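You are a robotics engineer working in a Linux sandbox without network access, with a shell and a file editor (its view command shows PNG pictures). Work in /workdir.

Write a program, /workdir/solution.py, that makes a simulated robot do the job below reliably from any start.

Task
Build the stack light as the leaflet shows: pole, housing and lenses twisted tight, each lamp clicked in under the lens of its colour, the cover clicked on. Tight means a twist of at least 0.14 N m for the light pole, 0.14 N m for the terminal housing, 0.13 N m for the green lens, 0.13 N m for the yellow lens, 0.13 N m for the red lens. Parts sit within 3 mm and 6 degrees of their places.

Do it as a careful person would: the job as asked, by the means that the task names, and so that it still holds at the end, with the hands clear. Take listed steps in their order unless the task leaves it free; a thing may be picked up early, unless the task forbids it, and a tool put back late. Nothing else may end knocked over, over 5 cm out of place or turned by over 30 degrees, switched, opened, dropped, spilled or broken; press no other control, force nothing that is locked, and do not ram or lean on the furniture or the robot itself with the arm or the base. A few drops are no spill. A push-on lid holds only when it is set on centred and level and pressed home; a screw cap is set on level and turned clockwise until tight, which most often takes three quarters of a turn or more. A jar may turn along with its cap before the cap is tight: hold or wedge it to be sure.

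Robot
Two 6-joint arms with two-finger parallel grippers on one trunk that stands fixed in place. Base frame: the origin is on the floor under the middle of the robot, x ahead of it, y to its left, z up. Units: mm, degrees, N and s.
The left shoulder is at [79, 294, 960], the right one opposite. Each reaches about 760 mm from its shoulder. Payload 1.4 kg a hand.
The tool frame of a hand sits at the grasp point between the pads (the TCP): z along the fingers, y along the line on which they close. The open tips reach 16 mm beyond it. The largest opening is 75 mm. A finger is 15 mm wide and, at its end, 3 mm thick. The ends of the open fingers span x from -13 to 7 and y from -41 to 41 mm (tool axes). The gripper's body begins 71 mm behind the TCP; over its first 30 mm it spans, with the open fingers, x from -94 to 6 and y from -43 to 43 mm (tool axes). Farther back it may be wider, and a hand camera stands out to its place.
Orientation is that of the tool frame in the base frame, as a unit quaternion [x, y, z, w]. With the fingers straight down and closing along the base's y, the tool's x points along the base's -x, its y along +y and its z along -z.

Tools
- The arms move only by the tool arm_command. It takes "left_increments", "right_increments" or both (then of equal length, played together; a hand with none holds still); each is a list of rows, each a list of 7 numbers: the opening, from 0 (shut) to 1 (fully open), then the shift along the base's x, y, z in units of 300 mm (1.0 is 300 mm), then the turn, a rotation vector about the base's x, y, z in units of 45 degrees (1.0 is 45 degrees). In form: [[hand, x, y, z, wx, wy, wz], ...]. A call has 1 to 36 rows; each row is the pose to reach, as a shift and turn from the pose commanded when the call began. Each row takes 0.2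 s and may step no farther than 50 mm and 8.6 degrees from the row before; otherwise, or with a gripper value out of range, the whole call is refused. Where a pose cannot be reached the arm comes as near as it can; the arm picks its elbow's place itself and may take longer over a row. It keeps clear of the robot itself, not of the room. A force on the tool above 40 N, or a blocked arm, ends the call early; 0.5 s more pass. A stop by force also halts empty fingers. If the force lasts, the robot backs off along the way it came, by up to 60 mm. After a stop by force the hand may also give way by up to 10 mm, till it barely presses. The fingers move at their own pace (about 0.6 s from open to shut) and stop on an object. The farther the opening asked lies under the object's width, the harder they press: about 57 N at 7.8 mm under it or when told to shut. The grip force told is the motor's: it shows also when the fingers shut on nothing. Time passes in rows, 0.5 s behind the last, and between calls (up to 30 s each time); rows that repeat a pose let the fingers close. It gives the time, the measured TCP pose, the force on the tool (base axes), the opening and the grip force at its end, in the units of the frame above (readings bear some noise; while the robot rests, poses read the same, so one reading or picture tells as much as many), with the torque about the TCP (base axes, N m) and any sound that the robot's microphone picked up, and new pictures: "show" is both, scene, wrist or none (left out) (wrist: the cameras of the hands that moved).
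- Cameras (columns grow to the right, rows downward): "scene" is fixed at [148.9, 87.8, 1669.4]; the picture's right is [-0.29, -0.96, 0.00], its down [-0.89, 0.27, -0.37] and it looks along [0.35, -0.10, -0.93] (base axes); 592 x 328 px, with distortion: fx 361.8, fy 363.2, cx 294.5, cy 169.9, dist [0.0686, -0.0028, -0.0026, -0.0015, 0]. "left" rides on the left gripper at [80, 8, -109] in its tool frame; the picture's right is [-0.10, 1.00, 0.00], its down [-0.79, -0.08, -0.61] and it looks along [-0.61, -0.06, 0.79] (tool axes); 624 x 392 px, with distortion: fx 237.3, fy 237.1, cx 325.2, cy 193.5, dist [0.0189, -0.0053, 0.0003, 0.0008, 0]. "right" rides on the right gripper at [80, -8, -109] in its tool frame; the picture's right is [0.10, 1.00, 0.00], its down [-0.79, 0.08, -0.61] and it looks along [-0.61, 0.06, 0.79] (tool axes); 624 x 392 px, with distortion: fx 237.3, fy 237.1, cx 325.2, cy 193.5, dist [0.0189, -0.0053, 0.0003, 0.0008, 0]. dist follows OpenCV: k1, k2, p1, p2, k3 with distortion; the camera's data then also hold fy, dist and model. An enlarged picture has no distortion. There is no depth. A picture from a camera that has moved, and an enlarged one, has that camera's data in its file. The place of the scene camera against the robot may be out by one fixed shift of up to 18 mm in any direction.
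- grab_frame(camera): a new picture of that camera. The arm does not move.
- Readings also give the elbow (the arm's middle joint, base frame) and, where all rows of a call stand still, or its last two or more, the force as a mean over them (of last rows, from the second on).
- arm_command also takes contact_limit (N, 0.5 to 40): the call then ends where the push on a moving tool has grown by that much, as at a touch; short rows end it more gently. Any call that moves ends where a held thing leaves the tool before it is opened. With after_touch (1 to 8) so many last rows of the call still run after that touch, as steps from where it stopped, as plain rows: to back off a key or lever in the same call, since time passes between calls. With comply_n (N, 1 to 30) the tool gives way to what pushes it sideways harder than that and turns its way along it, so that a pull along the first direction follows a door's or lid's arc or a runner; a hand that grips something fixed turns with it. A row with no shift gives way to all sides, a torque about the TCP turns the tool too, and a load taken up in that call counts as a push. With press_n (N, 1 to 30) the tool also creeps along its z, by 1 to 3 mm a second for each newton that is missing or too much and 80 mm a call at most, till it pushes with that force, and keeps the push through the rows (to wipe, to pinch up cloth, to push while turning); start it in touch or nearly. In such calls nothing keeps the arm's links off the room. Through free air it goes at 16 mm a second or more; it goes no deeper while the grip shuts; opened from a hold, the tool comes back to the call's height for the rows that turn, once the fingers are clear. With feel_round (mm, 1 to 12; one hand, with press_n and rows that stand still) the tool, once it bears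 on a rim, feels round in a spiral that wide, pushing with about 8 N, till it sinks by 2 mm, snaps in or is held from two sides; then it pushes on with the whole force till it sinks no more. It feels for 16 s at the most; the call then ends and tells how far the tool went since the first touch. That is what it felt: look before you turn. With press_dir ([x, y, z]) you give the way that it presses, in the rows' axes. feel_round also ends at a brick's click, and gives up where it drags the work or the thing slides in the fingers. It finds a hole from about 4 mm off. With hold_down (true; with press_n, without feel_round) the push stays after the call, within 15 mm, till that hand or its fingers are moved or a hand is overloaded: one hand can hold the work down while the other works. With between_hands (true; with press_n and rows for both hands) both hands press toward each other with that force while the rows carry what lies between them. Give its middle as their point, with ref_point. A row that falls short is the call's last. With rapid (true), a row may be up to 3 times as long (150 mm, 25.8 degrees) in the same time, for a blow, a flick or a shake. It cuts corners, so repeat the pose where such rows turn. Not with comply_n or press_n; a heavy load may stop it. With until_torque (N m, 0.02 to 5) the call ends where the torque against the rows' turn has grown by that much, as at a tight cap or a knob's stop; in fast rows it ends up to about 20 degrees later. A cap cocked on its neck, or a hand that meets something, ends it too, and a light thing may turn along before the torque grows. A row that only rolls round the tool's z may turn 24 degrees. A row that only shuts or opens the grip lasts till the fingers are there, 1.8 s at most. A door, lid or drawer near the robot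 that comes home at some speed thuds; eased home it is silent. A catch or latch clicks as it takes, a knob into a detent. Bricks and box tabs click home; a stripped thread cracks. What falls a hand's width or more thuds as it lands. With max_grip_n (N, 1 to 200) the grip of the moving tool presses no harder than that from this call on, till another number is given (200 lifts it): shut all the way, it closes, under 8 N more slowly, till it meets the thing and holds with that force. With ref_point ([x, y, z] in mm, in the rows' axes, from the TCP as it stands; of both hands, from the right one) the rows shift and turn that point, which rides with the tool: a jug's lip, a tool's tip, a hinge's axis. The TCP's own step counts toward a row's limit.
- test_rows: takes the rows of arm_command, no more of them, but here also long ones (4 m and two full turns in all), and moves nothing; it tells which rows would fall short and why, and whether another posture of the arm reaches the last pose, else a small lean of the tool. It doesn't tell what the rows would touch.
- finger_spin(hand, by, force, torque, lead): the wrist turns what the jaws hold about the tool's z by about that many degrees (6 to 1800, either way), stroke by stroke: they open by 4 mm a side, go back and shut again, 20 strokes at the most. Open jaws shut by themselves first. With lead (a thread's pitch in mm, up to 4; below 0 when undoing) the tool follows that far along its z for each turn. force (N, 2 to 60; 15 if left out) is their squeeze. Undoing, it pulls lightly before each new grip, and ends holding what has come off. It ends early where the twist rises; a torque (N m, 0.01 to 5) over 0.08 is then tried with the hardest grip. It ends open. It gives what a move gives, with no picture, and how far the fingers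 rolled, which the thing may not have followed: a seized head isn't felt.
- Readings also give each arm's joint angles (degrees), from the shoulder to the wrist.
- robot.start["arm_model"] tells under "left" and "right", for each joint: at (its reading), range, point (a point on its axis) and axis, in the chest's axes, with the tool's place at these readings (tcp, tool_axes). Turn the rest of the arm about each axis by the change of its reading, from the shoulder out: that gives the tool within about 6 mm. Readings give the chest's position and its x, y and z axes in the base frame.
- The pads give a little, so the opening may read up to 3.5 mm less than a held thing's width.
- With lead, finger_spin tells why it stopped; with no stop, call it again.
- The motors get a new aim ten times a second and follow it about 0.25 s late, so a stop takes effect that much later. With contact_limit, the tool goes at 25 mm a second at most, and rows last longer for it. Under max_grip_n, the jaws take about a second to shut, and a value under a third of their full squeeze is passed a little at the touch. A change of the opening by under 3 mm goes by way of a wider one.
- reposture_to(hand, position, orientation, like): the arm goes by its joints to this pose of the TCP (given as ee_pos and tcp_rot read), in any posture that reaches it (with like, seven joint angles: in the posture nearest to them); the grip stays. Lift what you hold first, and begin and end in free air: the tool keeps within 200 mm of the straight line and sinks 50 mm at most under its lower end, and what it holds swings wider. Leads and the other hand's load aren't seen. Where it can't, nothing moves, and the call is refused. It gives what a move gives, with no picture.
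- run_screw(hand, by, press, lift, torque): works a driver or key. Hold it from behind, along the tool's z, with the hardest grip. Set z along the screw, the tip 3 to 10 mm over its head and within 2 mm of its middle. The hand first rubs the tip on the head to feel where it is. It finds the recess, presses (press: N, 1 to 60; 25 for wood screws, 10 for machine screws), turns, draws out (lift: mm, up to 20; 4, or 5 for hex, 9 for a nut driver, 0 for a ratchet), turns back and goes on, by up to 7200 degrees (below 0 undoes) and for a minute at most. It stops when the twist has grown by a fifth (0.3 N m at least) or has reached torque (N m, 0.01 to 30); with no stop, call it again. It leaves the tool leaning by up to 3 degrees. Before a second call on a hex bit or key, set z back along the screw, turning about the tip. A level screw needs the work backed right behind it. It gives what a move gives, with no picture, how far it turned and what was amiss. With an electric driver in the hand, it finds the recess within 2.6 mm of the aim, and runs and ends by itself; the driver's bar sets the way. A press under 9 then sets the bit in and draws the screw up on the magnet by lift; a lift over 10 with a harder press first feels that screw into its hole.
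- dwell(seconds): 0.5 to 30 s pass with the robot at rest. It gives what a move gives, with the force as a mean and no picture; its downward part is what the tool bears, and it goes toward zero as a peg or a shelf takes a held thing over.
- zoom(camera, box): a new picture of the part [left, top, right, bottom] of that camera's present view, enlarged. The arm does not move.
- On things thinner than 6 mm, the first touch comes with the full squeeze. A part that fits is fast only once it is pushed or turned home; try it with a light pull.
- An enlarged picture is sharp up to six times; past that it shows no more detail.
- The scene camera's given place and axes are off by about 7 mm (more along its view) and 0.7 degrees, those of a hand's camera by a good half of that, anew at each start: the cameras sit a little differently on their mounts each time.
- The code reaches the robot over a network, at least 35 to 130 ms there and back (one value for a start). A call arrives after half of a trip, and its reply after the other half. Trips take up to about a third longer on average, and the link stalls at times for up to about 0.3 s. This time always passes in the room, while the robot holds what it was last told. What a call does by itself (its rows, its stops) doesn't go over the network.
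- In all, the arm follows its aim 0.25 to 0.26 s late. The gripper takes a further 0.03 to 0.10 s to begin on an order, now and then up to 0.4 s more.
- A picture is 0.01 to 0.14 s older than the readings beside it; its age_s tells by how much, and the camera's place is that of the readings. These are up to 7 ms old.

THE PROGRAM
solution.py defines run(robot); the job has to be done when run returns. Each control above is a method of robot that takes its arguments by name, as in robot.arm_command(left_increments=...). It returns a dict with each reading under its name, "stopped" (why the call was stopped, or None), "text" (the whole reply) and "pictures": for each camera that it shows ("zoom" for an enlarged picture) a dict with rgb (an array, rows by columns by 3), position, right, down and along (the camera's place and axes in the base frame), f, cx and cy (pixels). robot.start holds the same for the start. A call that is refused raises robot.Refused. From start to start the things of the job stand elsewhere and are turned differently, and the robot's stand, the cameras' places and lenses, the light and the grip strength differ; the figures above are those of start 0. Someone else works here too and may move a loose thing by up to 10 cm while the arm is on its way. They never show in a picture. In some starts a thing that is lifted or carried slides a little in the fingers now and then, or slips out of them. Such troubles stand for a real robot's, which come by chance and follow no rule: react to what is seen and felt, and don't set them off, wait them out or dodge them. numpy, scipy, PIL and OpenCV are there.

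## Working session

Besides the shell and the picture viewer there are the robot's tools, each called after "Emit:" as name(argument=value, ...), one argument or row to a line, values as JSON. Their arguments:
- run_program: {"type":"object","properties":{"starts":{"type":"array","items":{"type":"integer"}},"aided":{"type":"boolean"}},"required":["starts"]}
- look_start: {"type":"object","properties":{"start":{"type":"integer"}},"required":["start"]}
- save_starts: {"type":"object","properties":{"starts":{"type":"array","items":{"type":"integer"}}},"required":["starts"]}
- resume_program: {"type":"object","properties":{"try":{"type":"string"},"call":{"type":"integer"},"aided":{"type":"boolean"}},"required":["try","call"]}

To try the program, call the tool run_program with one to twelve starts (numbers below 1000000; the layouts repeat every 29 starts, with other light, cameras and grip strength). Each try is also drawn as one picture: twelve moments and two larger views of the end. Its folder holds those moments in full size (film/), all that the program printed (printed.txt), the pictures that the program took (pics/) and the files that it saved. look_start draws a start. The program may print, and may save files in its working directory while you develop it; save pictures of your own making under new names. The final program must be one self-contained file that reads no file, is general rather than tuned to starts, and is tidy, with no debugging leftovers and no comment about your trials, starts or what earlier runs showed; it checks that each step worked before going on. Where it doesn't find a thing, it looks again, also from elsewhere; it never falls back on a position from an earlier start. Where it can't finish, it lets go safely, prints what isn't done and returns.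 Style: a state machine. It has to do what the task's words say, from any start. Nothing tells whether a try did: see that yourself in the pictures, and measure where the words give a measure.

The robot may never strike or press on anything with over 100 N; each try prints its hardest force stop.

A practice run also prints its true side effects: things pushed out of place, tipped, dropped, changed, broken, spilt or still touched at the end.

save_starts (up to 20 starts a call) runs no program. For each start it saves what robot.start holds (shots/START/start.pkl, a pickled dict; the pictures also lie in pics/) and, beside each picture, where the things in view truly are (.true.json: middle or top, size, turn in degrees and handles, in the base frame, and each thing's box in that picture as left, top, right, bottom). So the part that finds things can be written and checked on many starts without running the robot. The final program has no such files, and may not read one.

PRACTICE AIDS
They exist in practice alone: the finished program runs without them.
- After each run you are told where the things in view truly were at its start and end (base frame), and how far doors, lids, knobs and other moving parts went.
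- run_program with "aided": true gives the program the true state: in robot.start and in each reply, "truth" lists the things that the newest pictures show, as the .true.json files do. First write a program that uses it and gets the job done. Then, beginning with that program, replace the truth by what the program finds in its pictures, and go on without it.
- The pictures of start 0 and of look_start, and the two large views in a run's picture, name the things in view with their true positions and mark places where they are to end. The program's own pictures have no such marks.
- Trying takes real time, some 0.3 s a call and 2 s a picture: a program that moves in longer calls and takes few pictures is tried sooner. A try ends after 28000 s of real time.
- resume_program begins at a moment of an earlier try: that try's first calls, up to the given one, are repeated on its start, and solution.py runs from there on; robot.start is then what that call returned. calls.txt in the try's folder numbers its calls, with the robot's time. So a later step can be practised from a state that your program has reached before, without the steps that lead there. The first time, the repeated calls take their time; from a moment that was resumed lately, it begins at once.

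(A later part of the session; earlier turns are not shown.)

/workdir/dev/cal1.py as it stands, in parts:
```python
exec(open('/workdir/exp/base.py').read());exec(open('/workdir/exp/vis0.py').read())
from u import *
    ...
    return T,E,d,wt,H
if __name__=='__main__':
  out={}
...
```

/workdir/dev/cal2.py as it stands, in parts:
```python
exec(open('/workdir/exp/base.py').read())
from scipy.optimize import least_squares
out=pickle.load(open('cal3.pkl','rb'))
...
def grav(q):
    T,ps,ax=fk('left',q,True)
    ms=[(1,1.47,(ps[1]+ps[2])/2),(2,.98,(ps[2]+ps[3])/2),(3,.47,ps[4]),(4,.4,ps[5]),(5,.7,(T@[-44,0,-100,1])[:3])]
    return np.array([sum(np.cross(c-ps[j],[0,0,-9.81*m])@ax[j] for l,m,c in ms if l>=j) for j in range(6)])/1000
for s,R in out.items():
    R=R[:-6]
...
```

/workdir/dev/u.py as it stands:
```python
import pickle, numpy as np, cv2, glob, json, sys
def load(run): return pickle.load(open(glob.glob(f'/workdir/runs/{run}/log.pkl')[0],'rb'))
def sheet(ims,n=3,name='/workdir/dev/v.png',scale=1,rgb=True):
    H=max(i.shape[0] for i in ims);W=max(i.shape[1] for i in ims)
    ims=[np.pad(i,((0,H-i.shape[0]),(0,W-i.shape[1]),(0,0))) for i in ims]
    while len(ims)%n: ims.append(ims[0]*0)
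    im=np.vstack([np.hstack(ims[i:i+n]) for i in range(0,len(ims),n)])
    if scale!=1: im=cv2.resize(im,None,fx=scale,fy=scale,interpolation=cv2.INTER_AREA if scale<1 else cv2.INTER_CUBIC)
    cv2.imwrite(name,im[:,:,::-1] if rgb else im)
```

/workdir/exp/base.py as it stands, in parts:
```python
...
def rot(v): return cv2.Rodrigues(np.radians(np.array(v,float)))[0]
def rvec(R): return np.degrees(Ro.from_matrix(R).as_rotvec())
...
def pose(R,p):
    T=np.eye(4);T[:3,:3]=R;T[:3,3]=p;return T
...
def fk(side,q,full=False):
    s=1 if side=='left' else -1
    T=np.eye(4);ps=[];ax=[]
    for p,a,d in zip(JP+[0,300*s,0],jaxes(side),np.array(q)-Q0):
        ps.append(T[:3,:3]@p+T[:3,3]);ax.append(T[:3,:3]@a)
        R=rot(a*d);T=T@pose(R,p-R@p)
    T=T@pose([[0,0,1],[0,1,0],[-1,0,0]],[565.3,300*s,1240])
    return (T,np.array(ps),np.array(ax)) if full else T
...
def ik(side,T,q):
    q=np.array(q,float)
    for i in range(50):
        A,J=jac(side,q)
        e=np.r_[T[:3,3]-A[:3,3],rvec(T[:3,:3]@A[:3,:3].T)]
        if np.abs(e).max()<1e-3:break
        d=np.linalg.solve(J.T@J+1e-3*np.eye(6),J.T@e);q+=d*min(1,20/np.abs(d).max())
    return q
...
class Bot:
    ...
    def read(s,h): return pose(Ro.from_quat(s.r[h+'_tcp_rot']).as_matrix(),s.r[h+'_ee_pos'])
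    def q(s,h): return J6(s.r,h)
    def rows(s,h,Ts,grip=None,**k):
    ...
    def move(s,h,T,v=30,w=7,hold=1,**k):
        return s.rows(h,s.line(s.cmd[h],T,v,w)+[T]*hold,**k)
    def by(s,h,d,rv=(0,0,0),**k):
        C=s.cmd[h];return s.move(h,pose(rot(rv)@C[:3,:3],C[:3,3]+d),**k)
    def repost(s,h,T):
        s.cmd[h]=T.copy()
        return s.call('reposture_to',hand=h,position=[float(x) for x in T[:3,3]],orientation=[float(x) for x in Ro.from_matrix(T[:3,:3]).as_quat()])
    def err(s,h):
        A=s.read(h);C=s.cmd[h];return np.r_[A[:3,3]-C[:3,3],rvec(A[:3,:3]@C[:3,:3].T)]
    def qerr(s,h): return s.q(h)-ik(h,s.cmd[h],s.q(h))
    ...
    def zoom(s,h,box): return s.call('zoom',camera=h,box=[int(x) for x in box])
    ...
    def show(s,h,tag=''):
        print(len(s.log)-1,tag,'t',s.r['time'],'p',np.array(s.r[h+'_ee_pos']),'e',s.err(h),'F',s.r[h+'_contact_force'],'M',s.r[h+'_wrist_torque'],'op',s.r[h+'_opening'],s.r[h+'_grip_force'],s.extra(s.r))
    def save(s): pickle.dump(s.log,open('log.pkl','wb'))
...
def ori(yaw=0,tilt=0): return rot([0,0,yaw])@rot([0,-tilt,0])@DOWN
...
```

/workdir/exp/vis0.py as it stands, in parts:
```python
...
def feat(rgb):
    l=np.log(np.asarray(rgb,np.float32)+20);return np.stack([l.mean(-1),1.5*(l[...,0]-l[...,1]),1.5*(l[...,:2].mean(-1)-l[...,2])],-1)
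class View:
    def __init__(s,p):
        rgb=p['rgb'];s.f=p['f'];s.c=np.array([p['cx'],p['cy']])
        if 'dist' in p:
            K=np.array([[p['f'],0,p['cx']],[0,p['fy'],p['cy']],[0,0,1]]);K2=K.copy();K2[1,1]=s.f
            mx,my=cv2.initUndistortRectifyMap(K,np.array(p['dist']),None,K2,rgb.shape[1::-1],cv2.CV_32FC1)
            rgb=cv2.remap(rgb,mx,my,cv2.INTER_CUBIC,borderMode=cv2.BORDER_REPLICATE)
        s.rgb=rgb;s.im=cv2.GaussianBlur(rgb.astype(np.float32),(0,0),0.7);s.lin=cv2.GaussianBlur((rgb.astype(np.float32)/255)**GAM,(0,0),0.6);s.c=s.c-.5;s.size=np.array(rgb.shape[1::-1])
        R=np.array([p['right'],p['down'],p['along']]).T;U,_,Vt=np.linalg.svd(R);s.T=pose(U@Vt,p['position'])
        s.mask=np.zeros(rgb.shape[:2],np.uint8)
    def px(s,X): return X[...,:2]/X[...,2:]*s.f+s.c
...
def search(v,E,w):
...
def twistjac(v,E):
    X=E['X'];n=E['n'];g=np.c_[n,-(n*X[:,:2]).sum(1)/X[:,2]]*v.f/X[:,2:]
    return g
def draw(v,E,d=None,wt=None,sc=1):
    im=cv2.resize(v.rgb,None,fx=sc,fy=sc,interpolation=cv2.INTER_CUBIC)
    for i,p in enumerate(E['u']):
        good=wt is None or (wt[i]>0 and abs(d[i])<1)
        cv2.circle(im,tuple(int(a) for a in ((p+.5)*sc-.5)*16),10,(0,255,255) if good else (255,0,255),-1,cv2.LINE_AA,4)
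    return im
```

```bash
cd /workdir/dev; cat > cal4.py <<'E'
exec(open('cal2.py').read().split('for s,R in')[0])
for s,R in out.items():
    G=np.array([grav(r['q']) for r in R]);Q=np.array([ik('left',r['tcp'],r['q']) for r in R]);Eq=np.array([ik('left',r['cmd'],r['q']) for r in R])-Q
    if s==0: print('q vs ik',(Q-[r['q'] for r in R]).std(0))
    dQ=np.diff(Q,axis=0,prepend=Q[:1]);B=np.zeros_like(Q)
    for i in range(1,len(Q)):B[i]=np.clip(B[i-1]+dQ[i]/.3,-1,1)
    S=[np.linalg.cholesky(np.linalg.inv(np.linalg.inv(r['H'])*1.0**2+np.diag([.2]*3+[.04]*3)**2)).T for r in R]
    for name,pw in dict(off=[1e3,1e3,1e3,1e3],flex=[1,1e3,1e3,1e3],back=[1,1,1e3,1e3],err=[1,1e3,1,1e3],gain=[1,1e3,1e3,1],all=[1,1,1,1]).items():
        def model(x,i): return fk('left',Q[i]+x[:6]+x[12:18]*(G[i]-G.mean(0))+x[18:24]*B[i]+x[24:30]*Eq[i]+x[30:]*(Q[i]-Q.mean(0))/57.3)@M@pose(rot(x[9:12]),x[6:9])
        def res(x):
            o=[]
            for i,r in enumerate(R):
                D=np.linalg.inv(model(x,i))@r['T'];o.append(S[i]@np.r_[D[:3,3],rvec(D[:3,:3])])
            return np.r_[np.ravel(o[1:]),x[:6]/3,x[6:9]/3,x[9:12]/2,x[12:]*np.repeat(pw,6)]
        x=least_squares(res,np.zeros(36),method='lm').x
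        e=res(x)[:-36].reshape(-1,6);print(s,name,'rms',e.std().round(2),e.std(0))
        if name in('off','all'):print(x.reshape(-1,6)[:2 if name=='off' else 6])
E
python3 cal4.py
```

```text
q vs ik [0.03 0.09 0.15 0.12 0.06 0.06]
0 off rms 4.14 [4.49 4.99 4.66 2.92 3.84 3.41]
[[ 0.28 -0.57  1.51 -2.08  0.19  1.43]
 [-1.65  1.06  2.03 -0.04 -0.59  0.84]]
0 flex rms 3.62 [3.92 3.55 3.65 3.82 3.37 3.17]
0 back rms 2.49 [2.21 2.57 2.67 3.07 1.82 2.32]
0 err rms 2.86 [2.96 3.19 2.98 3.23 1.87 2.6 ]
0 gain rms 3.53 [3.66 3.5  3.83 3.54 3.27 3.15]
0 all rms 2.21 [2.07 2.37 2.68 2.39 1.71 1.81]
[[ 0.25 -1.21  1.63 -1.59  0.15  1.56]
 [-1.88 -1.14  5.33 -0.05 -0.65  1.01]
 [ 0.   -0.01 -0.17  1.04 -0.31  0.  ]
 [-0.15 -0.02 -0.01 -0.18 -0.19 -0.05]
 [ 0.   -0.03  0.   -0.02  0.02 -0.2 ]
 [ 0.06  0.63 -0.47 -0.18 -0.74 -0.04]]
29 off rms 3.53 [4.11 4.26 4.06 2.17 2.78 3.05]
[[ 0.27 -0.43  1.29 -1.95  0.16  0.59]
 [-0.56 -2.67 -2.17 -0.26 -0.14  0.08]]
29 flex rms 2.85 [3.48 2.51 2.97 2.93 2.4  2.4 ]
29 back rms 1.9 [1.63 1.66 2.11 2.35 1.23 2.07]
29 err rms 2.32 [2.25 2.11 2.45 2.7  1.63 2.48]
29 gain rms 2.75 [3.19 2.47 3.07 2.67 2.27 2.49]
29 all rms 1.65 [1.61 1.42 2.01 1.8  1.34 1.53]
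[[ 0.22 -1.28  1.77 -1.75  0.07  0.78]
 [-0.83 -4.34  1.31 -0.16 -0.19  0.32]
 [ 0.   -0.03  0.04  0.92 -0.09  0.  ]
 [-0.15 -0.01 -0.02 -0.15 -0.14  0.08]
 [-0.02 -0.03 -0.01 -0.01  0.01 -0.22]
 [ 0.08  0.62 -0.54 -0.21 -0.67  0.03]]
58 off rms 3.57 [4.26 4.24 3.83 2.33 2.98 3.11]
[[ 0.22 -0.5   1.36 -1.97  0.12 -0.45]
 [ 0.84  4.31 -4.29 -0.34  0.51 -0.36]]
58 flex rms 2.95 [3.71 2.63 2.83 3.02 2.55 2.61]
58 back rms 1.92 [1.61 1.82 2.13 2.3  1.16 2.1 ]
58 err rms 2.37 [2.6  2.19 2.26 2.66 1.61 2.58]
58 gain rms 2.85 [3.41 2.55 2.96 2.79 2.42 2.68]
58 all rms 1.73 [1.54 1.65 2.04 1.82 1.21 1.85]
[[ 0.16 -1.34  1.77 -1.7   0.03 -0.3 ]
 [ 0.57  2.33 -0.73 -0.29  0.43 -0.14]
 [ 0.   -0.01 -0.01  0.83 -0.01  0.  ]
 [-0.15 -0.04 -0.02 -0.14 -0.14  0.01]
 [-0.04 -0.01 -0.01 -0.01 -0.   -0.16]
 [ 0.07  0.38 -0.59 -0.42 -0.58  0.03]]
```

```bash
cd /workdir; cat > exp/e3.py <<'E'
def main(b):
    h='left';rng=np.random.default_rng(1)
    b.repost('right',pose(ori(0,40),[520,-420,1000]))
    b.repost(h,pose(ori(0,-15),[430,300,880]))
    for hh in('left','right'):
      for g in (1,.66,.33,0):
        b.rows(hh,[b.cmd[hh]]*2,grip=g,show='wrist');b.zoom(hh,[225,125,435,255])
    P0=pose(ori(-30,0),[370,140,900]);b.move(h,P0)
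    DB=np.array([.5,1.6,1.1,1.1,.9,.85]);SG=np.array([1,1,-1,1,1,1])
    for name,amp in dict(a=np.linspace(2,.4,8),b=np.linspace(1.5,.5,8),c=np.linspace(2.5,.5,14),d=np.linspace(1.8,.6,4),e=np.r_[np.full(6,1.5),.75],f=np.repeat(np.linspace(1.5,.6,6),1)).items():
        out=[];pe=[]
        for i in range(8):
            P=P0.copy();P[:3,3]+=rng.uniform(-4,4,3);q=ik(h,P,b.q(h))
            Ts=[fk(h,q+DB*SG*a*(-1)**k) for k,a in enumerate(amp) for _ in range(2 if name=='f' else 1)]+[P]
            t=b.r['time'];b.rows(h,Ts,rapid=True);out.append(ik(h,b.read(h),q)-q);pe.append(b.err(h)[:3])
        print(name,round(b.r['time']-t,1),'mean',np.mean(out,0),'std',np.std(out,0),'pos',np.std(pe,0))
    b.move(h,pose(ori(0,0),[450,190,800]))
    for i in range(12):
        b.by(h,[0,0,-8]);print(b.read(h)[:3,3],b.qerr(h),b.r[h+'_contact_force'],b.r[h+'_wrist_torque'])
    b.move(h,pose(ori(0,0),[450,190,850]))
E
cat exp/base.py exp/e3.py > solution.py
```

```text
(no output)
```

Emit:
run_program(
  starts=[0,29],
)

```text
start 0: the program ran to its end; ended at 154 s after 81 calls; force stops 0; side effects: none; picture: runs/007_start0/film.png
truly, at the start (base frame, mm): light foot middle [333.0, 150.0, 754.0], turned -127.0 degrees; light pole middle [416.0, 37.0, 769.0], turned 146.0 degrees; terminal housing middle [272.0, 39.0, 760.0], turned 48.0 degrees; green lamp insert middle [599.0, 5.0, 757.0], turned -161.0 degrees; green lens middle [633.0, -168.0, 766.0], turned -116.0 degrees; yellow lamp insert middle [511.0, 44.0, 757.0], turned 166.0 degrees; yellow lens middle [357.0, -22.0, 766.0], turned 17.0 degrees; red lamp insert middle [610.0, 109.0, 757.0], turned -72.0 degrees; red lens middle [522.0, -34.0, 766.0], turned -120.0 degrees; top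 cover middle [371.0, 268.0, 747.0], turned 165.0 degrees; guard post middle [222.0, 319.0, 755.0], turned -45.0 degrees; lamp holder middle [488.0, -113.0, 747.0], turned -45.0 degrees; stack light leaflet middle [719.0, 280.0, 873.0], turned -44.0 degrees
truly, at the end (base frame, mm): light foot middle [333.0, 150.0, 754.0], turned -127.0 degrees; light pole middle [416.0, 37.0, 769.0], turned 146.0 degrees; terminal housing middle [272.0, 39.0, 760.0], turned 48.0 degrees; green lamp insert middle [599.0, 5.0, 757.0], turned -161.0 degrees; green lens middle [633.0, -168.0, 766.0], turned -116.0 degrees; yellow lamp insert middle [511.0, 44.0, 757.0], turned 166.0 degrees; yellow lens middle [357.0, -22.0, 766.0], turned 17.0 degrees; red lamp insert middle [610.0, 109.0, 757.0], turned -72.0 degrees; red lens middle [522.0, -34.0, 766.0], turned -120.0 degrees; top cover middle [371.0, 268.0, 747.0], turned 165.0 degrees; guard post middle [222.0, 319.0, 755.0], turned -45.0 degrees; stack light leaflet middle [719.0, 280.0, 873.0], turned -44.0 degrees; lamp holder middle [488.0, -113.0, 747.0], turned -45.0 degrees; guard post middle [169.0, 363.0, 755.0], turned -45.0 degrees
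a 2.4 mean [0.02 0.49 0.23 0.1  0.14 0.09] std [0.16 0.34 0.23 0.3  0.07 0.13] pos [1.38 1.   1.26]
b 2.4 mean [-0.01  0.29  0.3  -0.04  0.21  0.05] std [0.2  0.43 0.33 0.23 0.04 0.22] pos [1.21 1.15 1.73]
c 3.7 mean [0.01 0.41 0.27 0.02 0.17 0.02] std [0.1  0.19 0.29 0.16 0.05 0.14] pos [0.89 0.66 0.68]
d 1.6 mean [0.03 0.58 0.19 0.14 0.24 0.19] std [0.18 0.49 0.57 0.38 0.04 0.15] pos [1.79 0.93 1.3 ]
e 2.2 mean [ 0.04  0.24  0.36  0.    0.24 -0.06] std [0.14 0.41 0.31 0.23 0.05 0.11] pos [1.02 0.66 1.4 ]
f 3.2 mean [-0.    0.35  0.22 -0.05  0.06 -0.12] std [0.05 0.19 0.28 0.18 0.09 0.07] pos [0.54 0.61 0.77]
[446.5 190.8 800. ] [ 0.28 -1.61  0.86  0.65  0.3  -0.92] [-1.9, 0.3, -0.3] [0.01, 0.03, 0.0]
[448.4 190.2 792.7] [ 0.18 -1.4   0.35  0.86  0.3  -0.82] [-1.7, 0.1, 0.7] [-0.02, 0.06, 0.0]
[449.1 190.1 784.9] [ 0.18 -1.14 -0.11  1.14  0.2  -0.82] [-2.1, -0.6, 1.1] [0.03, 0.04, -0.03]
[453.5 188.9 780.5] [ 0.18 -1.6  -0.4   1.    0.2  -0.82] [0.4, 0.0, 1.9] [0.05, 0.06, 0.0]
[454.2 188.9 773. ] [ 0.18 -1.6  -0.53  1.03  0.2  -0.82] [0.0, -0.9, 0.9] [0.02, 0.02, -0.05]
[454.4 188.7 764.6] [ 0.18 -1.54 -0.6   1.04  0.2  -0.82] [-0.1, -0.8, 1.1] [0.07, 0.02, -0.03]
[454.1 188.8 755.7] [ 0.18 -1.2  -0.81  1.31  0.2  -0.82] [0.8, 1.4, 4.5] [0.03, 0.05, -0.03]
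[454.1 188.8 755.4] [ 0.18 -2.2  -0.96  2.36  0.2  -0.82] [0.0, -0.2, 7.5] [0.07, 0.07, -0.05]
[454.  188.9 754.9] [ 0.18 -3.12 -1.05  3.48  0.2  -0.82] [-2.6, 0.0, 11.2] [0.05, 0.03, -0.01]
[453.9 188.9 754.6] [ 0.18 -4.18 -1.08  4.46  0.2  -0.82] [-1.8, 0.6, 14.0] [0.04, 0.08, -0.06]
[453.8 188.9 754.3] [ 0.18 -5.17 -1.06  5.52  0.2  -0.82] [-4.3, 2.3, 16.8] [0.04, 0.04, -0.05]
[453.7 188.8 754. ] [ 0.18 -6.18 -1.07  6.65  0.2  -0.82] [-4.9, 2.0, 21.2] [0.04, 0.05, -0.1]

start 29: the program ran to its end; ended at 150 s after 81 calls; force stops 0; side effects: none; picture: runs/007_start29/film.png
truly, at the start (base frame, mm): light foot middle [333.0, 150.0, 754.0], turned -127.0 degrees; light pole middle [416.0, 37.0, 769.0], turned 146.0 degrees; terminal housing middle [272.0, 39.0, 760.0], turned 48.0 degrees; green lamp insert middle [599.0, 5.0, 757.0], turned -161.0 degrees; green lens middle [633.0, -168.0, 766.0], turned -116.0 degrees; yellow lamp insert middle [511.0, 44.0, 757.0], turned 166.0 degrees; yellow lens middle [357.0, -22.0, 766.0], turned 17.0 degrees; red lamp insert middle [610.0, 109.0, 757.0], turned -72.0 degrees; red lens middle [522.0, -34.0, 766.0], turned -120.0 degrees; top cover middle [371.0, 268.0, 747.0], turned 165.0 degrees; guard post middle [222.0, 319.0, 755.0], turned -45.0 degrees; lamp holder middle [488.0, -113.0, 747.0], turned -45.0 degrees; guard post middle [169.0, 363.0, 755.0], turned -45.0 degrees
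truly, at the end (base frame, mm): light foot middle [333.0, 150.0, 754.0], turned -127.0 degrees; light pole middle [416.0, 37.0, 769.0], turned 146.0 degrees; terminal housing middle [272.0, 39.0, 760.0], turned 48.0 degrees; green lamp insert middle [599.0, 5.0, 757.0], turned -161.0 degrees; green lens middle [633.0, -168.0, 766.0], turned -116.0 degrees; yellow lamp insert middle [511.0, 44.0, 757.0], turned 166.0 degrees; yellow lens middle [357.0, -22.0, 766.0], turned 17.0 degrees; red lamp insert middle [610.0, 109.0, 757.0], turned -72.0 degrees; red lens middle [522.0, -34.0, 766.0], turned -120.0 degrees; top cover middle [371.0, 268.0, 747.0], turned 165.0 degrees; guard post middle [222.0, 319.0, 755.0], turned -45.0 degrees; stack light leaflet middle [719.0, 280.0, 873.0], turned -44.0 degrees; lamp holder middle [488.0, -113.0, 747.0], turned -45.0 degrees; guard post middle [169.0, 363.0, 755.0], turned -45.0 degrees; guard post middle [117.0, 407.0, 755.0], turned -45.0 degrees
a 2.3 mean [-0.    0.61  0.19  0.14  0.16  0.13] std [0.1  0.3  0.27 0.19 0.11 0.1 ] pos [0.94 0.88 0.81]
b 2.4 mean [0.01 0.35 0.26 0.05 0.25 0.09] std [0.17 0.46 0.26 0.2  0.03 0.19] pos [1.41 0.93 1.94]
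c 3.5 mean [ 0.01  0.41  0.27 -0.    0.21 -0.01] std [0.12 0.09 0.11 0.1  0.04 0.08] pos [0.82 0.62 0.46]
d 1.5 mean [-0.03  0.57  0.22  0.16  0.24  0.09] std [0.17 0.45 0.46 0.36 0.04 0.11] pos [1.23 0.96 0.99]
e 2.1 mean [ 0.03  0.31  0.31 -0.06  0.23 -0.05] std [0.16 0.45 0.32 0.25 0.04 0.08] pos [1.17 0.81 1.59]
f 3.2 mean [-0.04  0.14  0.38 -0.07  0.08 -0.06] std [0.07 0.09 0.13 0.14 0.06 0.07] pos [0.28 0.41 0.23]
[445.8 191.5 800.5] [ 0.08 -1.51  0.76  1.05  0.1  -0.62] [-2.5, 0.2, 0.9] [0.03, 0.02, -0.04]
[448.4 190.9 793.7] [ 0.08 -1.5   0.25  1.06  0.1  -0.62] [-2.3, 0.1, 0.4] [0.03, 0.05, 0.0]
[451.5 190.3 786.9] [ 0.08 -1.44 -0.21  0.94  0.1  -0.62] [-0.4, -0.3, 0.9] [0.02, 0.04, -0.02]
[454.5 189.  781. ] [ 0.08 -1.6  -0.5   0.9   0.1  -0.62] [0.5, -0.8, 0.4] [-0.01, 0.06, -0.05]
[454.2 189.2 772.7] [ 0.08 -1.5  -0.43  0.93  0.1  -0.62] [0.6, 0.4, 0.8] [0.03, 0.04, 0.0]
[454.8 189.3 765. ] [ 0.08 -1.64 -0.5   0.94  0.1  -0.52] [0.2, 1.1, 0.6] [0.03, 0.02, -0.02]
[455.1 189.1 756.8] [ 0.08 -1.5  -0.61  0.91  0.1  -0.52] [0.0, 0.1, 1.2] [-0.01, 0.05, -0.02]
[455.5 188.9 755.2] [ 0.08 -2.4  -0.76  1.76  0.1  -0.52] [-0.1, 0.8, 6.6] [0.04, 0.06, -0.02]
[455.5 188.9 754.9] [ 0.08 -3.32 -0.85  2.88  0.1  -0.52] [-1.4, 1.8, 9.5] [0.04, 0.05, -0.06]
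[455.7 189.1 754.5] [ 0.08 -4.38 -0.88  3.96  0.1  -0.52] [-2.9, 1.2, 13.0] [0.05, 0.06, -0.04]
[455.7 189.1 754.1] [ 0.08 -5.37 -0.86  5.02  0.1  -0.52] [-3.8, 2.0, 17.2] [0.02, 0.05, -0.01]
[455.7 188.9 753.8] [ 0.08 -6.18 -1.27  6.45  0.1  -0.52] [-4.6, 1.7, 20.9] [0.05, 0.06, -0.06]
```

```bash
cd /workdir/dev; python3 -c "
from u import *
L=load('007_start0')
Z=[r['pictures']['zoom']['rgb'] for n,k,r,c in L if n=='zoom']
F=[list(r['pictures'].values())[0]['rgb'] for n,k,r,c in L if n=='arm_command' and r.get('pictures')]
g=lambda i:(255*(i/255.)**.7).astype(np.uint8)
sheet([g(i) for i in [F[0],F[2],F[3],Z[0],Z[2],Z[3],F[4],Z[4],Z[7]]])"
```

```text
(no output)
```

View /workdir/dev/v.png

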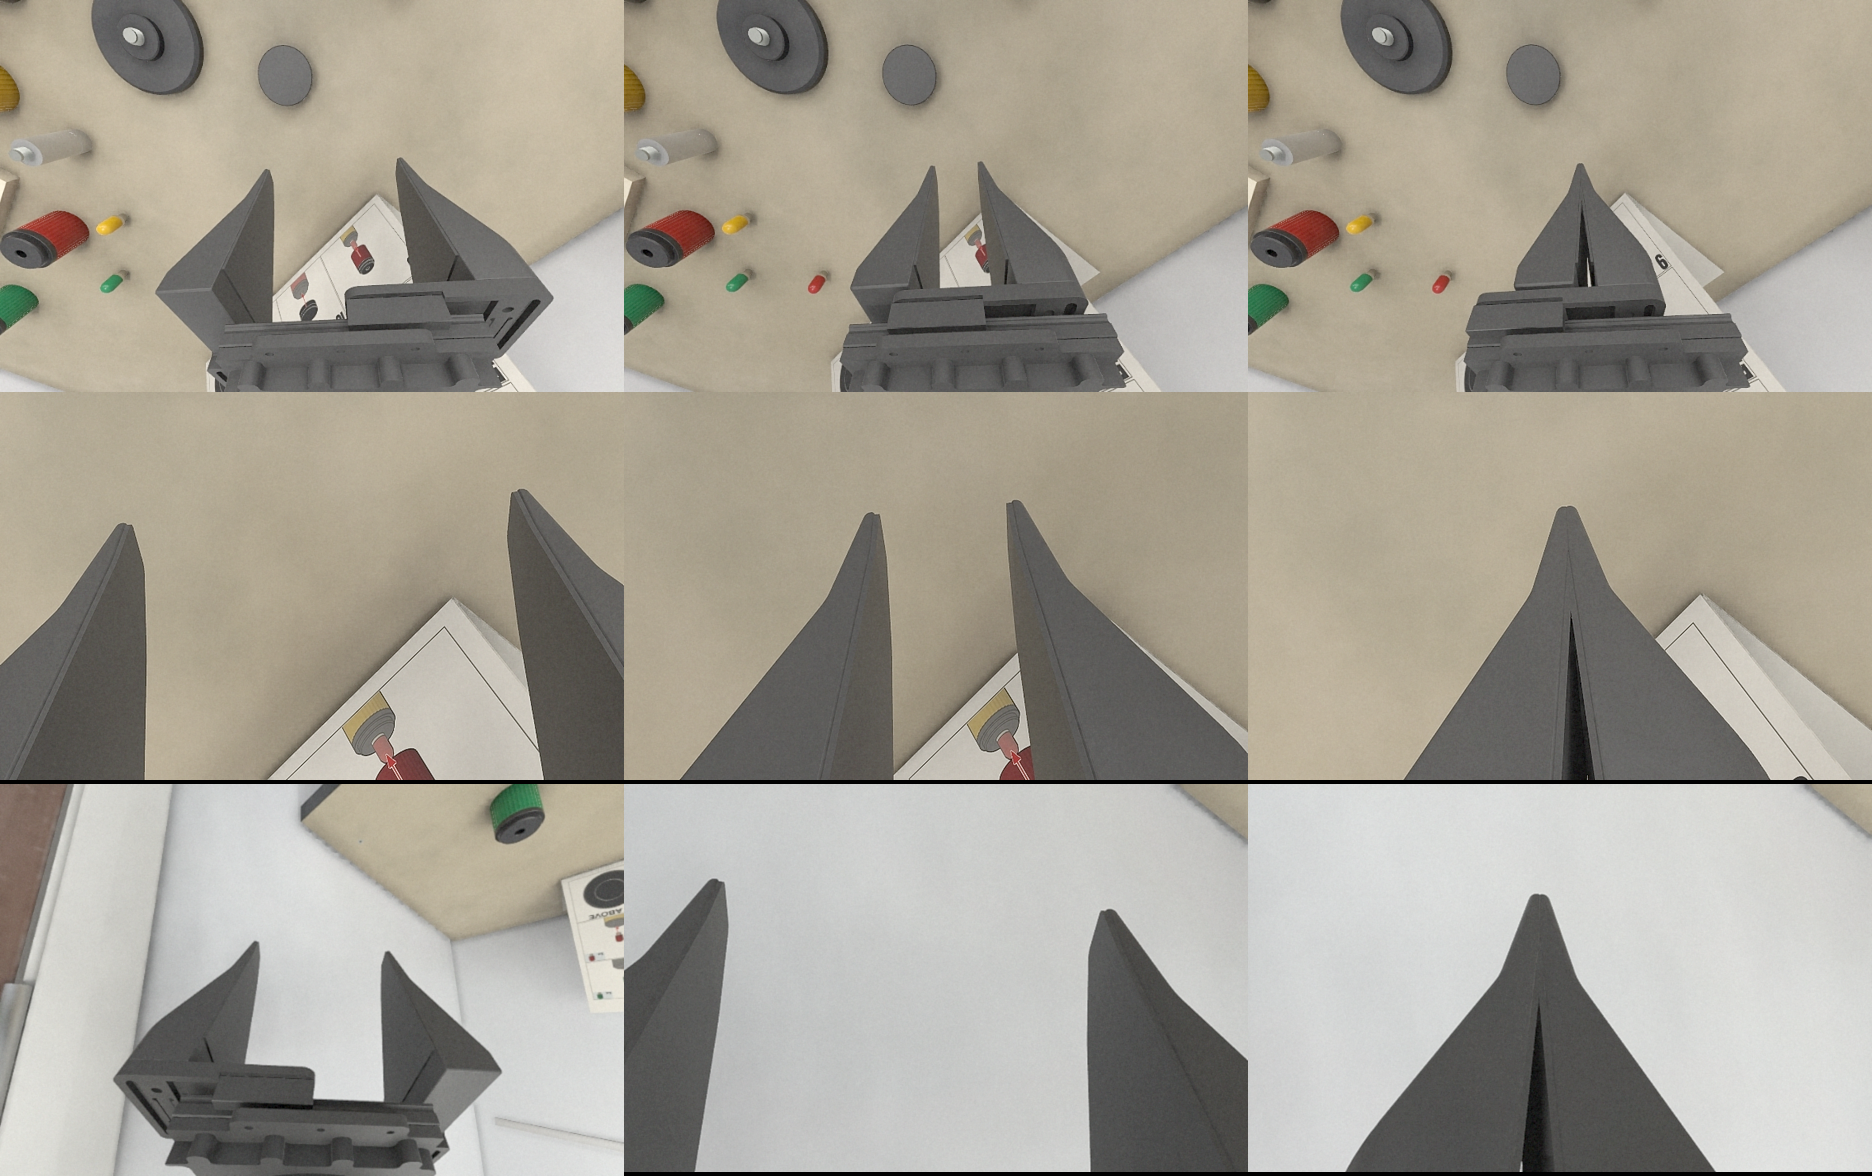

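```bash
cd /workdir/dev; cat > fing.py <<'E'
exec(open('/workdir/exp/base.py').read());exec(open('/workdir/exp/vis0.py').read().replace(';s.c=s.c-.5',''))
from u import *
from scipy.optimize import least_squares
def mount(h):
    s=1 if h=='left' else -1
    Rm=np.array([[-9.76*s,99.52,0.0],[-78.7,-7.72*s,-61.22],[-60.92,-5.98*s,79.07]]).T;U,_,Vt=np.linalg.svd(Rm);return pose(U@Vt,[80.2,7.85*s,-109])
L=load('007_start0')
Z=[View(r['pictures']['zoom']) for n,k,r,c in L if n=='zoom']
RR=[r for n,k,r,c in L if n=='arm_command' and r.get('pictures')];F=[View(list(r['pictures'].values())[0]) for r in RR]
op=[r[list(r['pictures'])[0]+'_opening'] for r in RR];print(op)
M=mount('left')
def tri(V,s,obs):
    f=lambda X:np.ravel([V[i].px((X+[0,s*op[i]/2,0]-M[:3,3])@M[:3,:3])-u for i,u in obs.items()])
    r=least_squares(f,np.zeros(3));print(s,r.x,r.fun);return r.x
if __name__=='__main__':
  tri(Z,-1,{0:(131,133),2:(256,123)});tri(Z,1,{0:(512,101),2:(383,111)})
  tri(Z,-1,{0:(119,133),3:(310,117)});tri(Z,1,{0:(527,99),3:(327,116)})
  tri(Z,-1,{0:(60,216),3:(284,202)});tri(Z,1,{0:(591,168),3:(362,194)})
  tri(Z,-1,{0:(144,180),2:(261,168)});tri(Z,1,{0:(508,146),2:(385,157)})
  tri(F,-1,{0:(167,270),3:(272,266)});tri(F,1,{0:(511,244),3:(402,253)})
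  tri(F,-1,{0:(156,292),3:(266,286)});tri(F,1,{0:(545,279),3:(411,286)})
  tri(F,-1,{0:(211,290),2:(287,285)});tri(F,1,{0:(553,298),3:(416,302)});tri(F,1,{0:(347,291),3:(229,297)})
  g=lambda i:(255*(i/255.)**.6).astype(np.uint8)
  sheet([g(F[i].rgb[150:,140:580]) for i in range(4)],2,scale=2)
E
python3 fing.py
```

```text
[75.0, 49.9, 25.1, 0.0, 75.0, 49.9, 25.1, 0.0]
-1 [ 9.15  5.16 10.47] [ 0.03  0.3  -0.03 -0.3 ]
1 [ 8.38  5.01 11.94] [-0.04 -0.47  0.04  0.47]
-1 [10.27  3.31  9.04] [ 0.01  0.11 -0.01 -0.11]
1 [10.9   6.59  7.79] [ 0.    0.01 -0.   -0.01]
-1 [ 10.5   -1.31 -17.09] [ 0.14  1.74 -0.13 -1.71]
1 [  9.25  11.55 -14.28] [ 0.31  3.96 -0.32 -4.04]
-1 [-3.39  4.45 12.55] [-0.1  -1.27  0.1   1.26]
1 [-2.31  5.15 11.97] [ 0.04  0.51 -0.04 -0.52]
-1 [ 13.4  -16.99 -59.81] [ 0.07  1.18 -0.07 -1.15]
1 [  9.32  28.5  -54.6 ] [ 0.07  1.12 -0.07 -1.15]
-1 [ 11.49 -18.21 -66.45] [ 0.    0.02 -0.   -0.02]
1 [ 13.82  26.69 -70.49] [-0.   -0.05  0.    0.05]
-1 [ 12.61   1.61 -67.34] [-0.02 -0.42  0.02  0.41]
1 [ 11.02  27.39 -74.28] [-0.06 -1.31  0.07  1.35]
1 [ 11.27 -29.65 -69.49] [-0.01 -0.1   0.01  0.11]
```

View /workdir/dev/v.png

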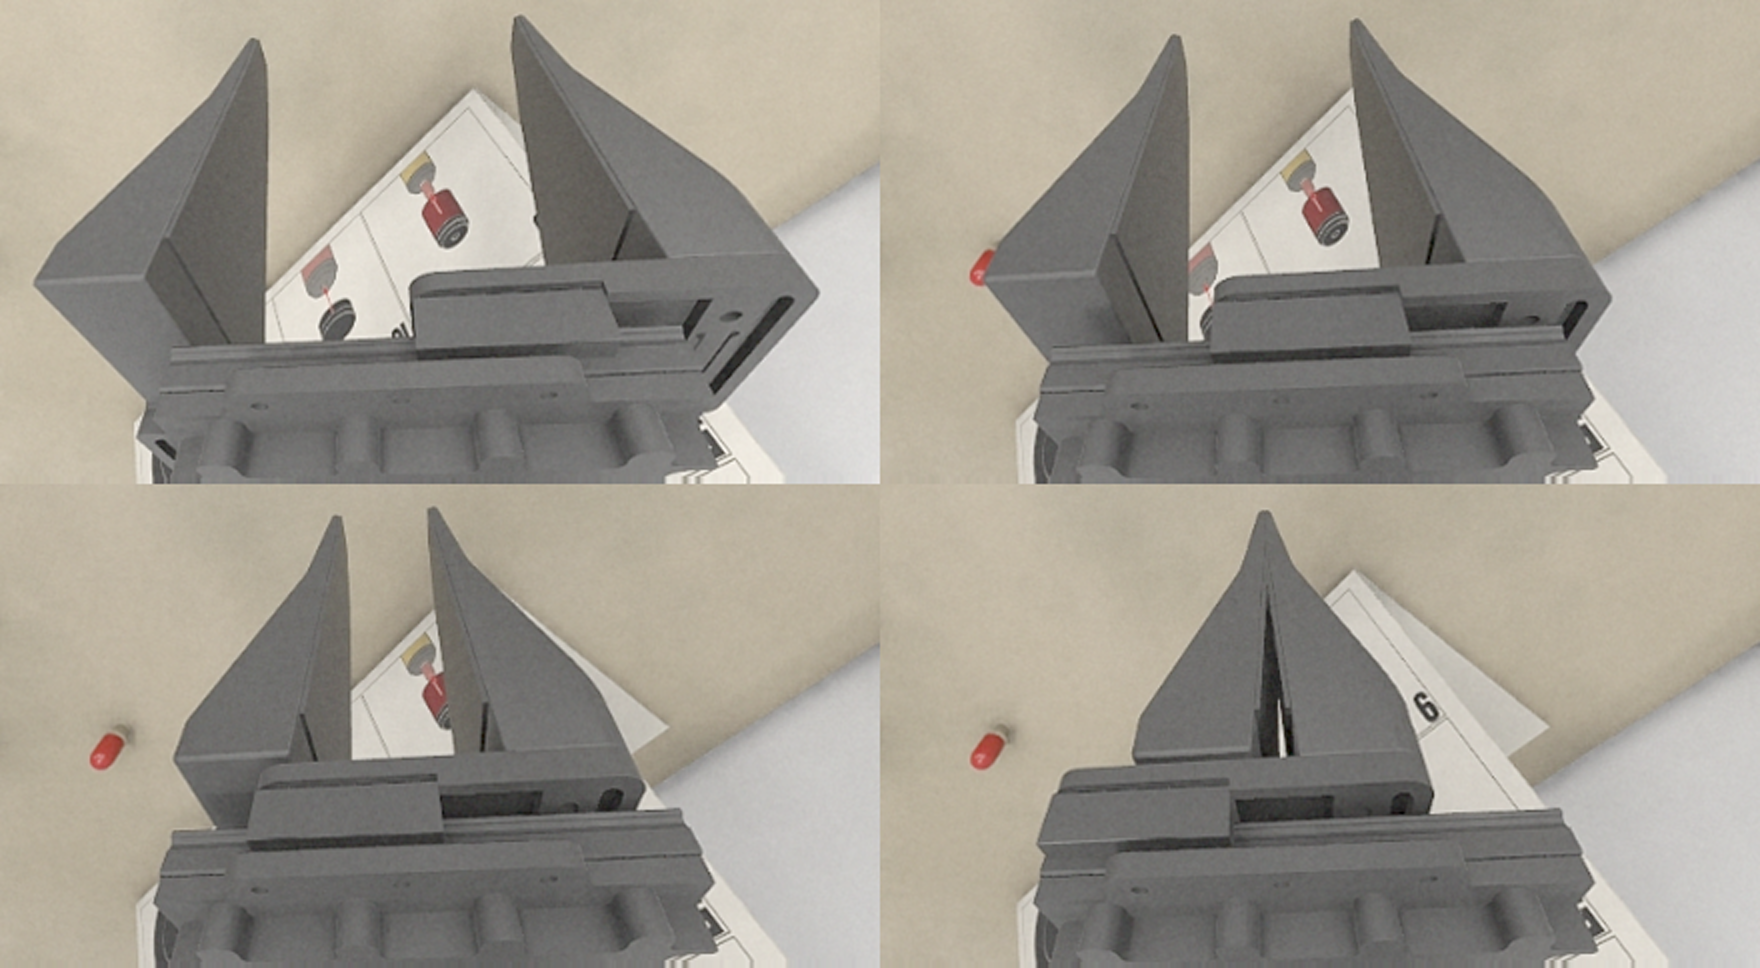

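```bash
cd /workdir/dev; sed -i 's/;s.c=s.c-.5//' ../exp/vis0.py; cat > fing2.py <<'E'
from fing import *
FP=np.array([(-48,1,-38),(-7.3,0,16),(5,0,15.5),(6,1.7,13),(5.5,6.4,-11),(6,22.7,-53.)]);FP0=FP.copy()
def fedges(v,M,op):
    o=[]
    for s in(-1,1):
        P=(FP*[1,s,1]+[0,s*op/2,0]-M[:3,3])@M[:3,:3];u=v.px(P)
        for i in range(5):
            d=u[i+1]-u[i];l=np.hypot(*d);m=int(l/2.5)+1
            for t in (np.arange(m)+.5)/m:
                X=P[i]+t*(P[i+1]-P[i]);Xt=M[:3,:3]@X+M[:3,3]
                if i<2 and op<45 or i==0 and t<.35 or i==4 and t>.9:continue
                o.append(np.r_[X,v.px(X),s*d[1]/l,-s*d[0]/l,i,t,s])
    o=np.array(o);o=o[(o[:,3:5]>6).all(1)&(o[:,3:5]<v.size-7).all(1)]
    return dict(X=o[:,:3],u=o[:,3:5],n=o[:,5:7],i=o[:,7].astype(int),t=o[:,8],s=o[:,9],m0=np.full(len(o),1),m1=np.full(len(o),0))
S=[]
for st in(0,29):
    L=load(f'007_start{st}');Z=[View(r['pictures']['zoom']) for n,k,r,c in L if n=='zoom']
    RR=[r for n,k,r,c in L if n=='arm_command' and r.get('pictures')];F=[View(list(r['pictures'].values())[0]) for r in RR];op=[r[list(r['pictures'])[0]+'_opening'] for r in RR]
    for h,o in(('left',0),('right',4)):S.append(dict(h=h,M=mount(h),V=[(F[o+i],op[o+i]) for i in range(4)]+[(Z[o+i],op[o+i]) for i in range(4)]))
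for st in range(29):
    d=pickle.load(open(f'../shots/{st}/start.pkl','rb'))
    for h in('left','right'):S.append(dict(h=h,M=mount(h),V=[(View(d['pictures'][h]),75)]))
PW=np.r_[[1/3.**2]*3,[1/.4**2]*3]
def dev(s): D=np.linalg.inv(s['M'])@mount(s['h']);return np.r_[D[:3,3],rvec(D[:3,:3])]
for s in S:
    v=s['V'][0][0];F=cv2.GaussianBlur(feat(v.im)[...,0],(0,0),1.5);E=fedges(v,s['M'],75);o=np.arange(-9,9.1,1);G=np.stack(np.meshgrid(o,o,o[::2]),-1).reshape(-1,3)
    u=v.px(E['X']+G[:,None]).astype(np.float32);a,b=u+2*E['n'].astype(np.float32),u-2*E['n'].astype(np.float32)
    sc=np.clip(cv2.remap(F,a[...,0],a[...,1],1)-cv2.remap(F,b[...,0],b[...,1],1),0,.5).mean(1);s['M']=s['M']@pose(np.eye(3),-G[sc.argmax()])
for it,w in enumerate((6,4,3,3,2,2,1.5,1.5,1.5)):
    n=18+6*len(S);H=np.zeros((n,n));b=np.zeros(n)
    for k,s in enumerate(S):
        I=np.r_[np.arange(18),18+6*k+np.arange(6)];s['q']=[]
        for v,op in s['V']:
            E=fedges(v,s['M'],op);z=(v.f/237.3)**(1 if it<5 else .3);d,wt=search(v,E,round(w*z));g=twistjac(v,E);gt=g@s['M'][:3,:3].T;gt[:,1]*=E['s']
            J=np.zeros((len(d),24));J[:,18:]=np.c_[g,np.cross(E['X'],g)*np.pi/180];A=np.arange(len(d))
            for a in range(3):J[A,3*E['i']+a]=gt[:,a]*(1-E['t']);J[A,3*E['i']+3+a]=gt[:,a]*E['t']
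            ww=wt**2/(1+(d/(w*z/4))**2)*4;H[np.ix_(I,I)]+=(J.T*ww)@J;b[I]+=(J.T*ww)@d;s['q'].append((E,d,wt))
        H[I[18:],I[18:]]+=PW;b[I[18:]]-=PW*dev(s)
    H[range(18),range(18)]+=.2;b[:18]-=.02*(FP-FP0).ravel()
    x=np.linalg.solve(H,b);FP+=x[:18].reshape(6,3)
    for k,s in enumerate(S):y=x[18+6*k:24+6*k];s['M']=s['M']@np.linalg.inv(pose(rot(y[3:]),y[:3]))
print(FP);D=np.array([dev(s) for s in S]);print(D[:6],D.mean(0),D.std(0),abs(D).max(0),np.linalg.norm(D[:,:3],axis=1),np.linalg.norm(D[:,3:],axis=1))
print(np.array([np.mean((abs(s['q'][0][1])<.5)&(s['q'][0][2]>0)) for s in S]))
sheet([draw(S[k]['V'][j][0],*S[k]['q'][j]) for k,j in[(0,0),(0,4),(1,7)]])
E
python3 fing2.py
```

```text
[75.0, 49.9, 25.1, 0.0, 75.0, 49.9, 25.1, 0.0]
[[-49.87   1.22 -36.51]
 [ -6.74  -0.23  14.96]
 [  5.27   0.02  16.41]
 [  7.41   1.96  14.11]
 [  8.6    6.23 -14.71]
 [  9.29  21.67 -53.31]]
[[ 4.7  -2.11 -5.37 -0.75 -0.07 -0.01]
 [-2.64 -2.19 -4.13 -0.4   0.31 -0.48]
 [ 2.36  0.88 -0.5  -0.75 -0.16  0.09]
 [-1.41 -1.03  0.61 -0.81  0.49  0.21]
 [ 4.45 -0.79 -5.26 -0.19 -0.03 -0.07]
 [-2.15 -0.98 -3.84  0.15  0.07 -0.4 ]] [ 0.24 -0.07 -0.06 -0.03 -0.02  0.01] [2.56 2.2  4.93 0.26 0.34 0.26] [ 5.25  5.81 13.09  0.81  0.82  0.61] [ 7.44  5.37  2.56  1.85  6.94  4.51  4.95  5.25  5.03  2.78  9.85  8.53  2.77  6.31  9.05  6.39  5.91  3.19  5.16  3.78  5.5   5.24  4.1   9.53  3.56  4.36 10.13  1.91  5.15  3.49  4.45  2.67  6.8
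  9.1   6.87  3.96  6.28  1.47  5.42  7.43  7.09  3.63  6.86  8.31  4.74  4.76  1.25  6.34  3.43  3.23  6.97  7.96  3.14  6.05 13.38  3.63  5.89  5.39  5.88  3.69  5.33  8.61] [0.75 0.7  0.77 0.97 0.2  0.43 0.68 0.34 0.48 0.48 0.39 0.57 1.   0.53 0.49 0.43 0.63 0.83 0.14 0.16 0.1  0.15 0.63 0.35 0.31 0.35 0.22 0.43 0.34 0.47 0.35 0.55 0.28 0.56 0.4  0.45 0.67 0.23 0.68
 0.15 0.5  0.26 0.18 0.5  0.26 0.43 0.35 0.55 0.68 0.47 0.39 0.58 0.2  0.36 0.25 0.77 0.45 0.39 0.54 0.42 0.51 0.78]
[0.62 0.56 0.73 0.74 0.98 0.86 0.79 0.53 0.85 0.84 0.88 0.84 0.93 0.73 0.9  0.81 0.8  0.94 0.88 0.92 0.9  0.84 0.84 0.86 0.87 0.81 0.95 0.85 0.75 0.83 0.89 0.88 0.95 0.72 0.78 0.76 0.88 0.93 0.84
 0.76 0.7  0.75 0.82 0.95 0.93 0.91 0.91 0.81 0.83 0.95 0.79 0.89 0.76 0.78 0.87 0.89 0.82 0.86 0.83 0.92 0.87 0.79]
```

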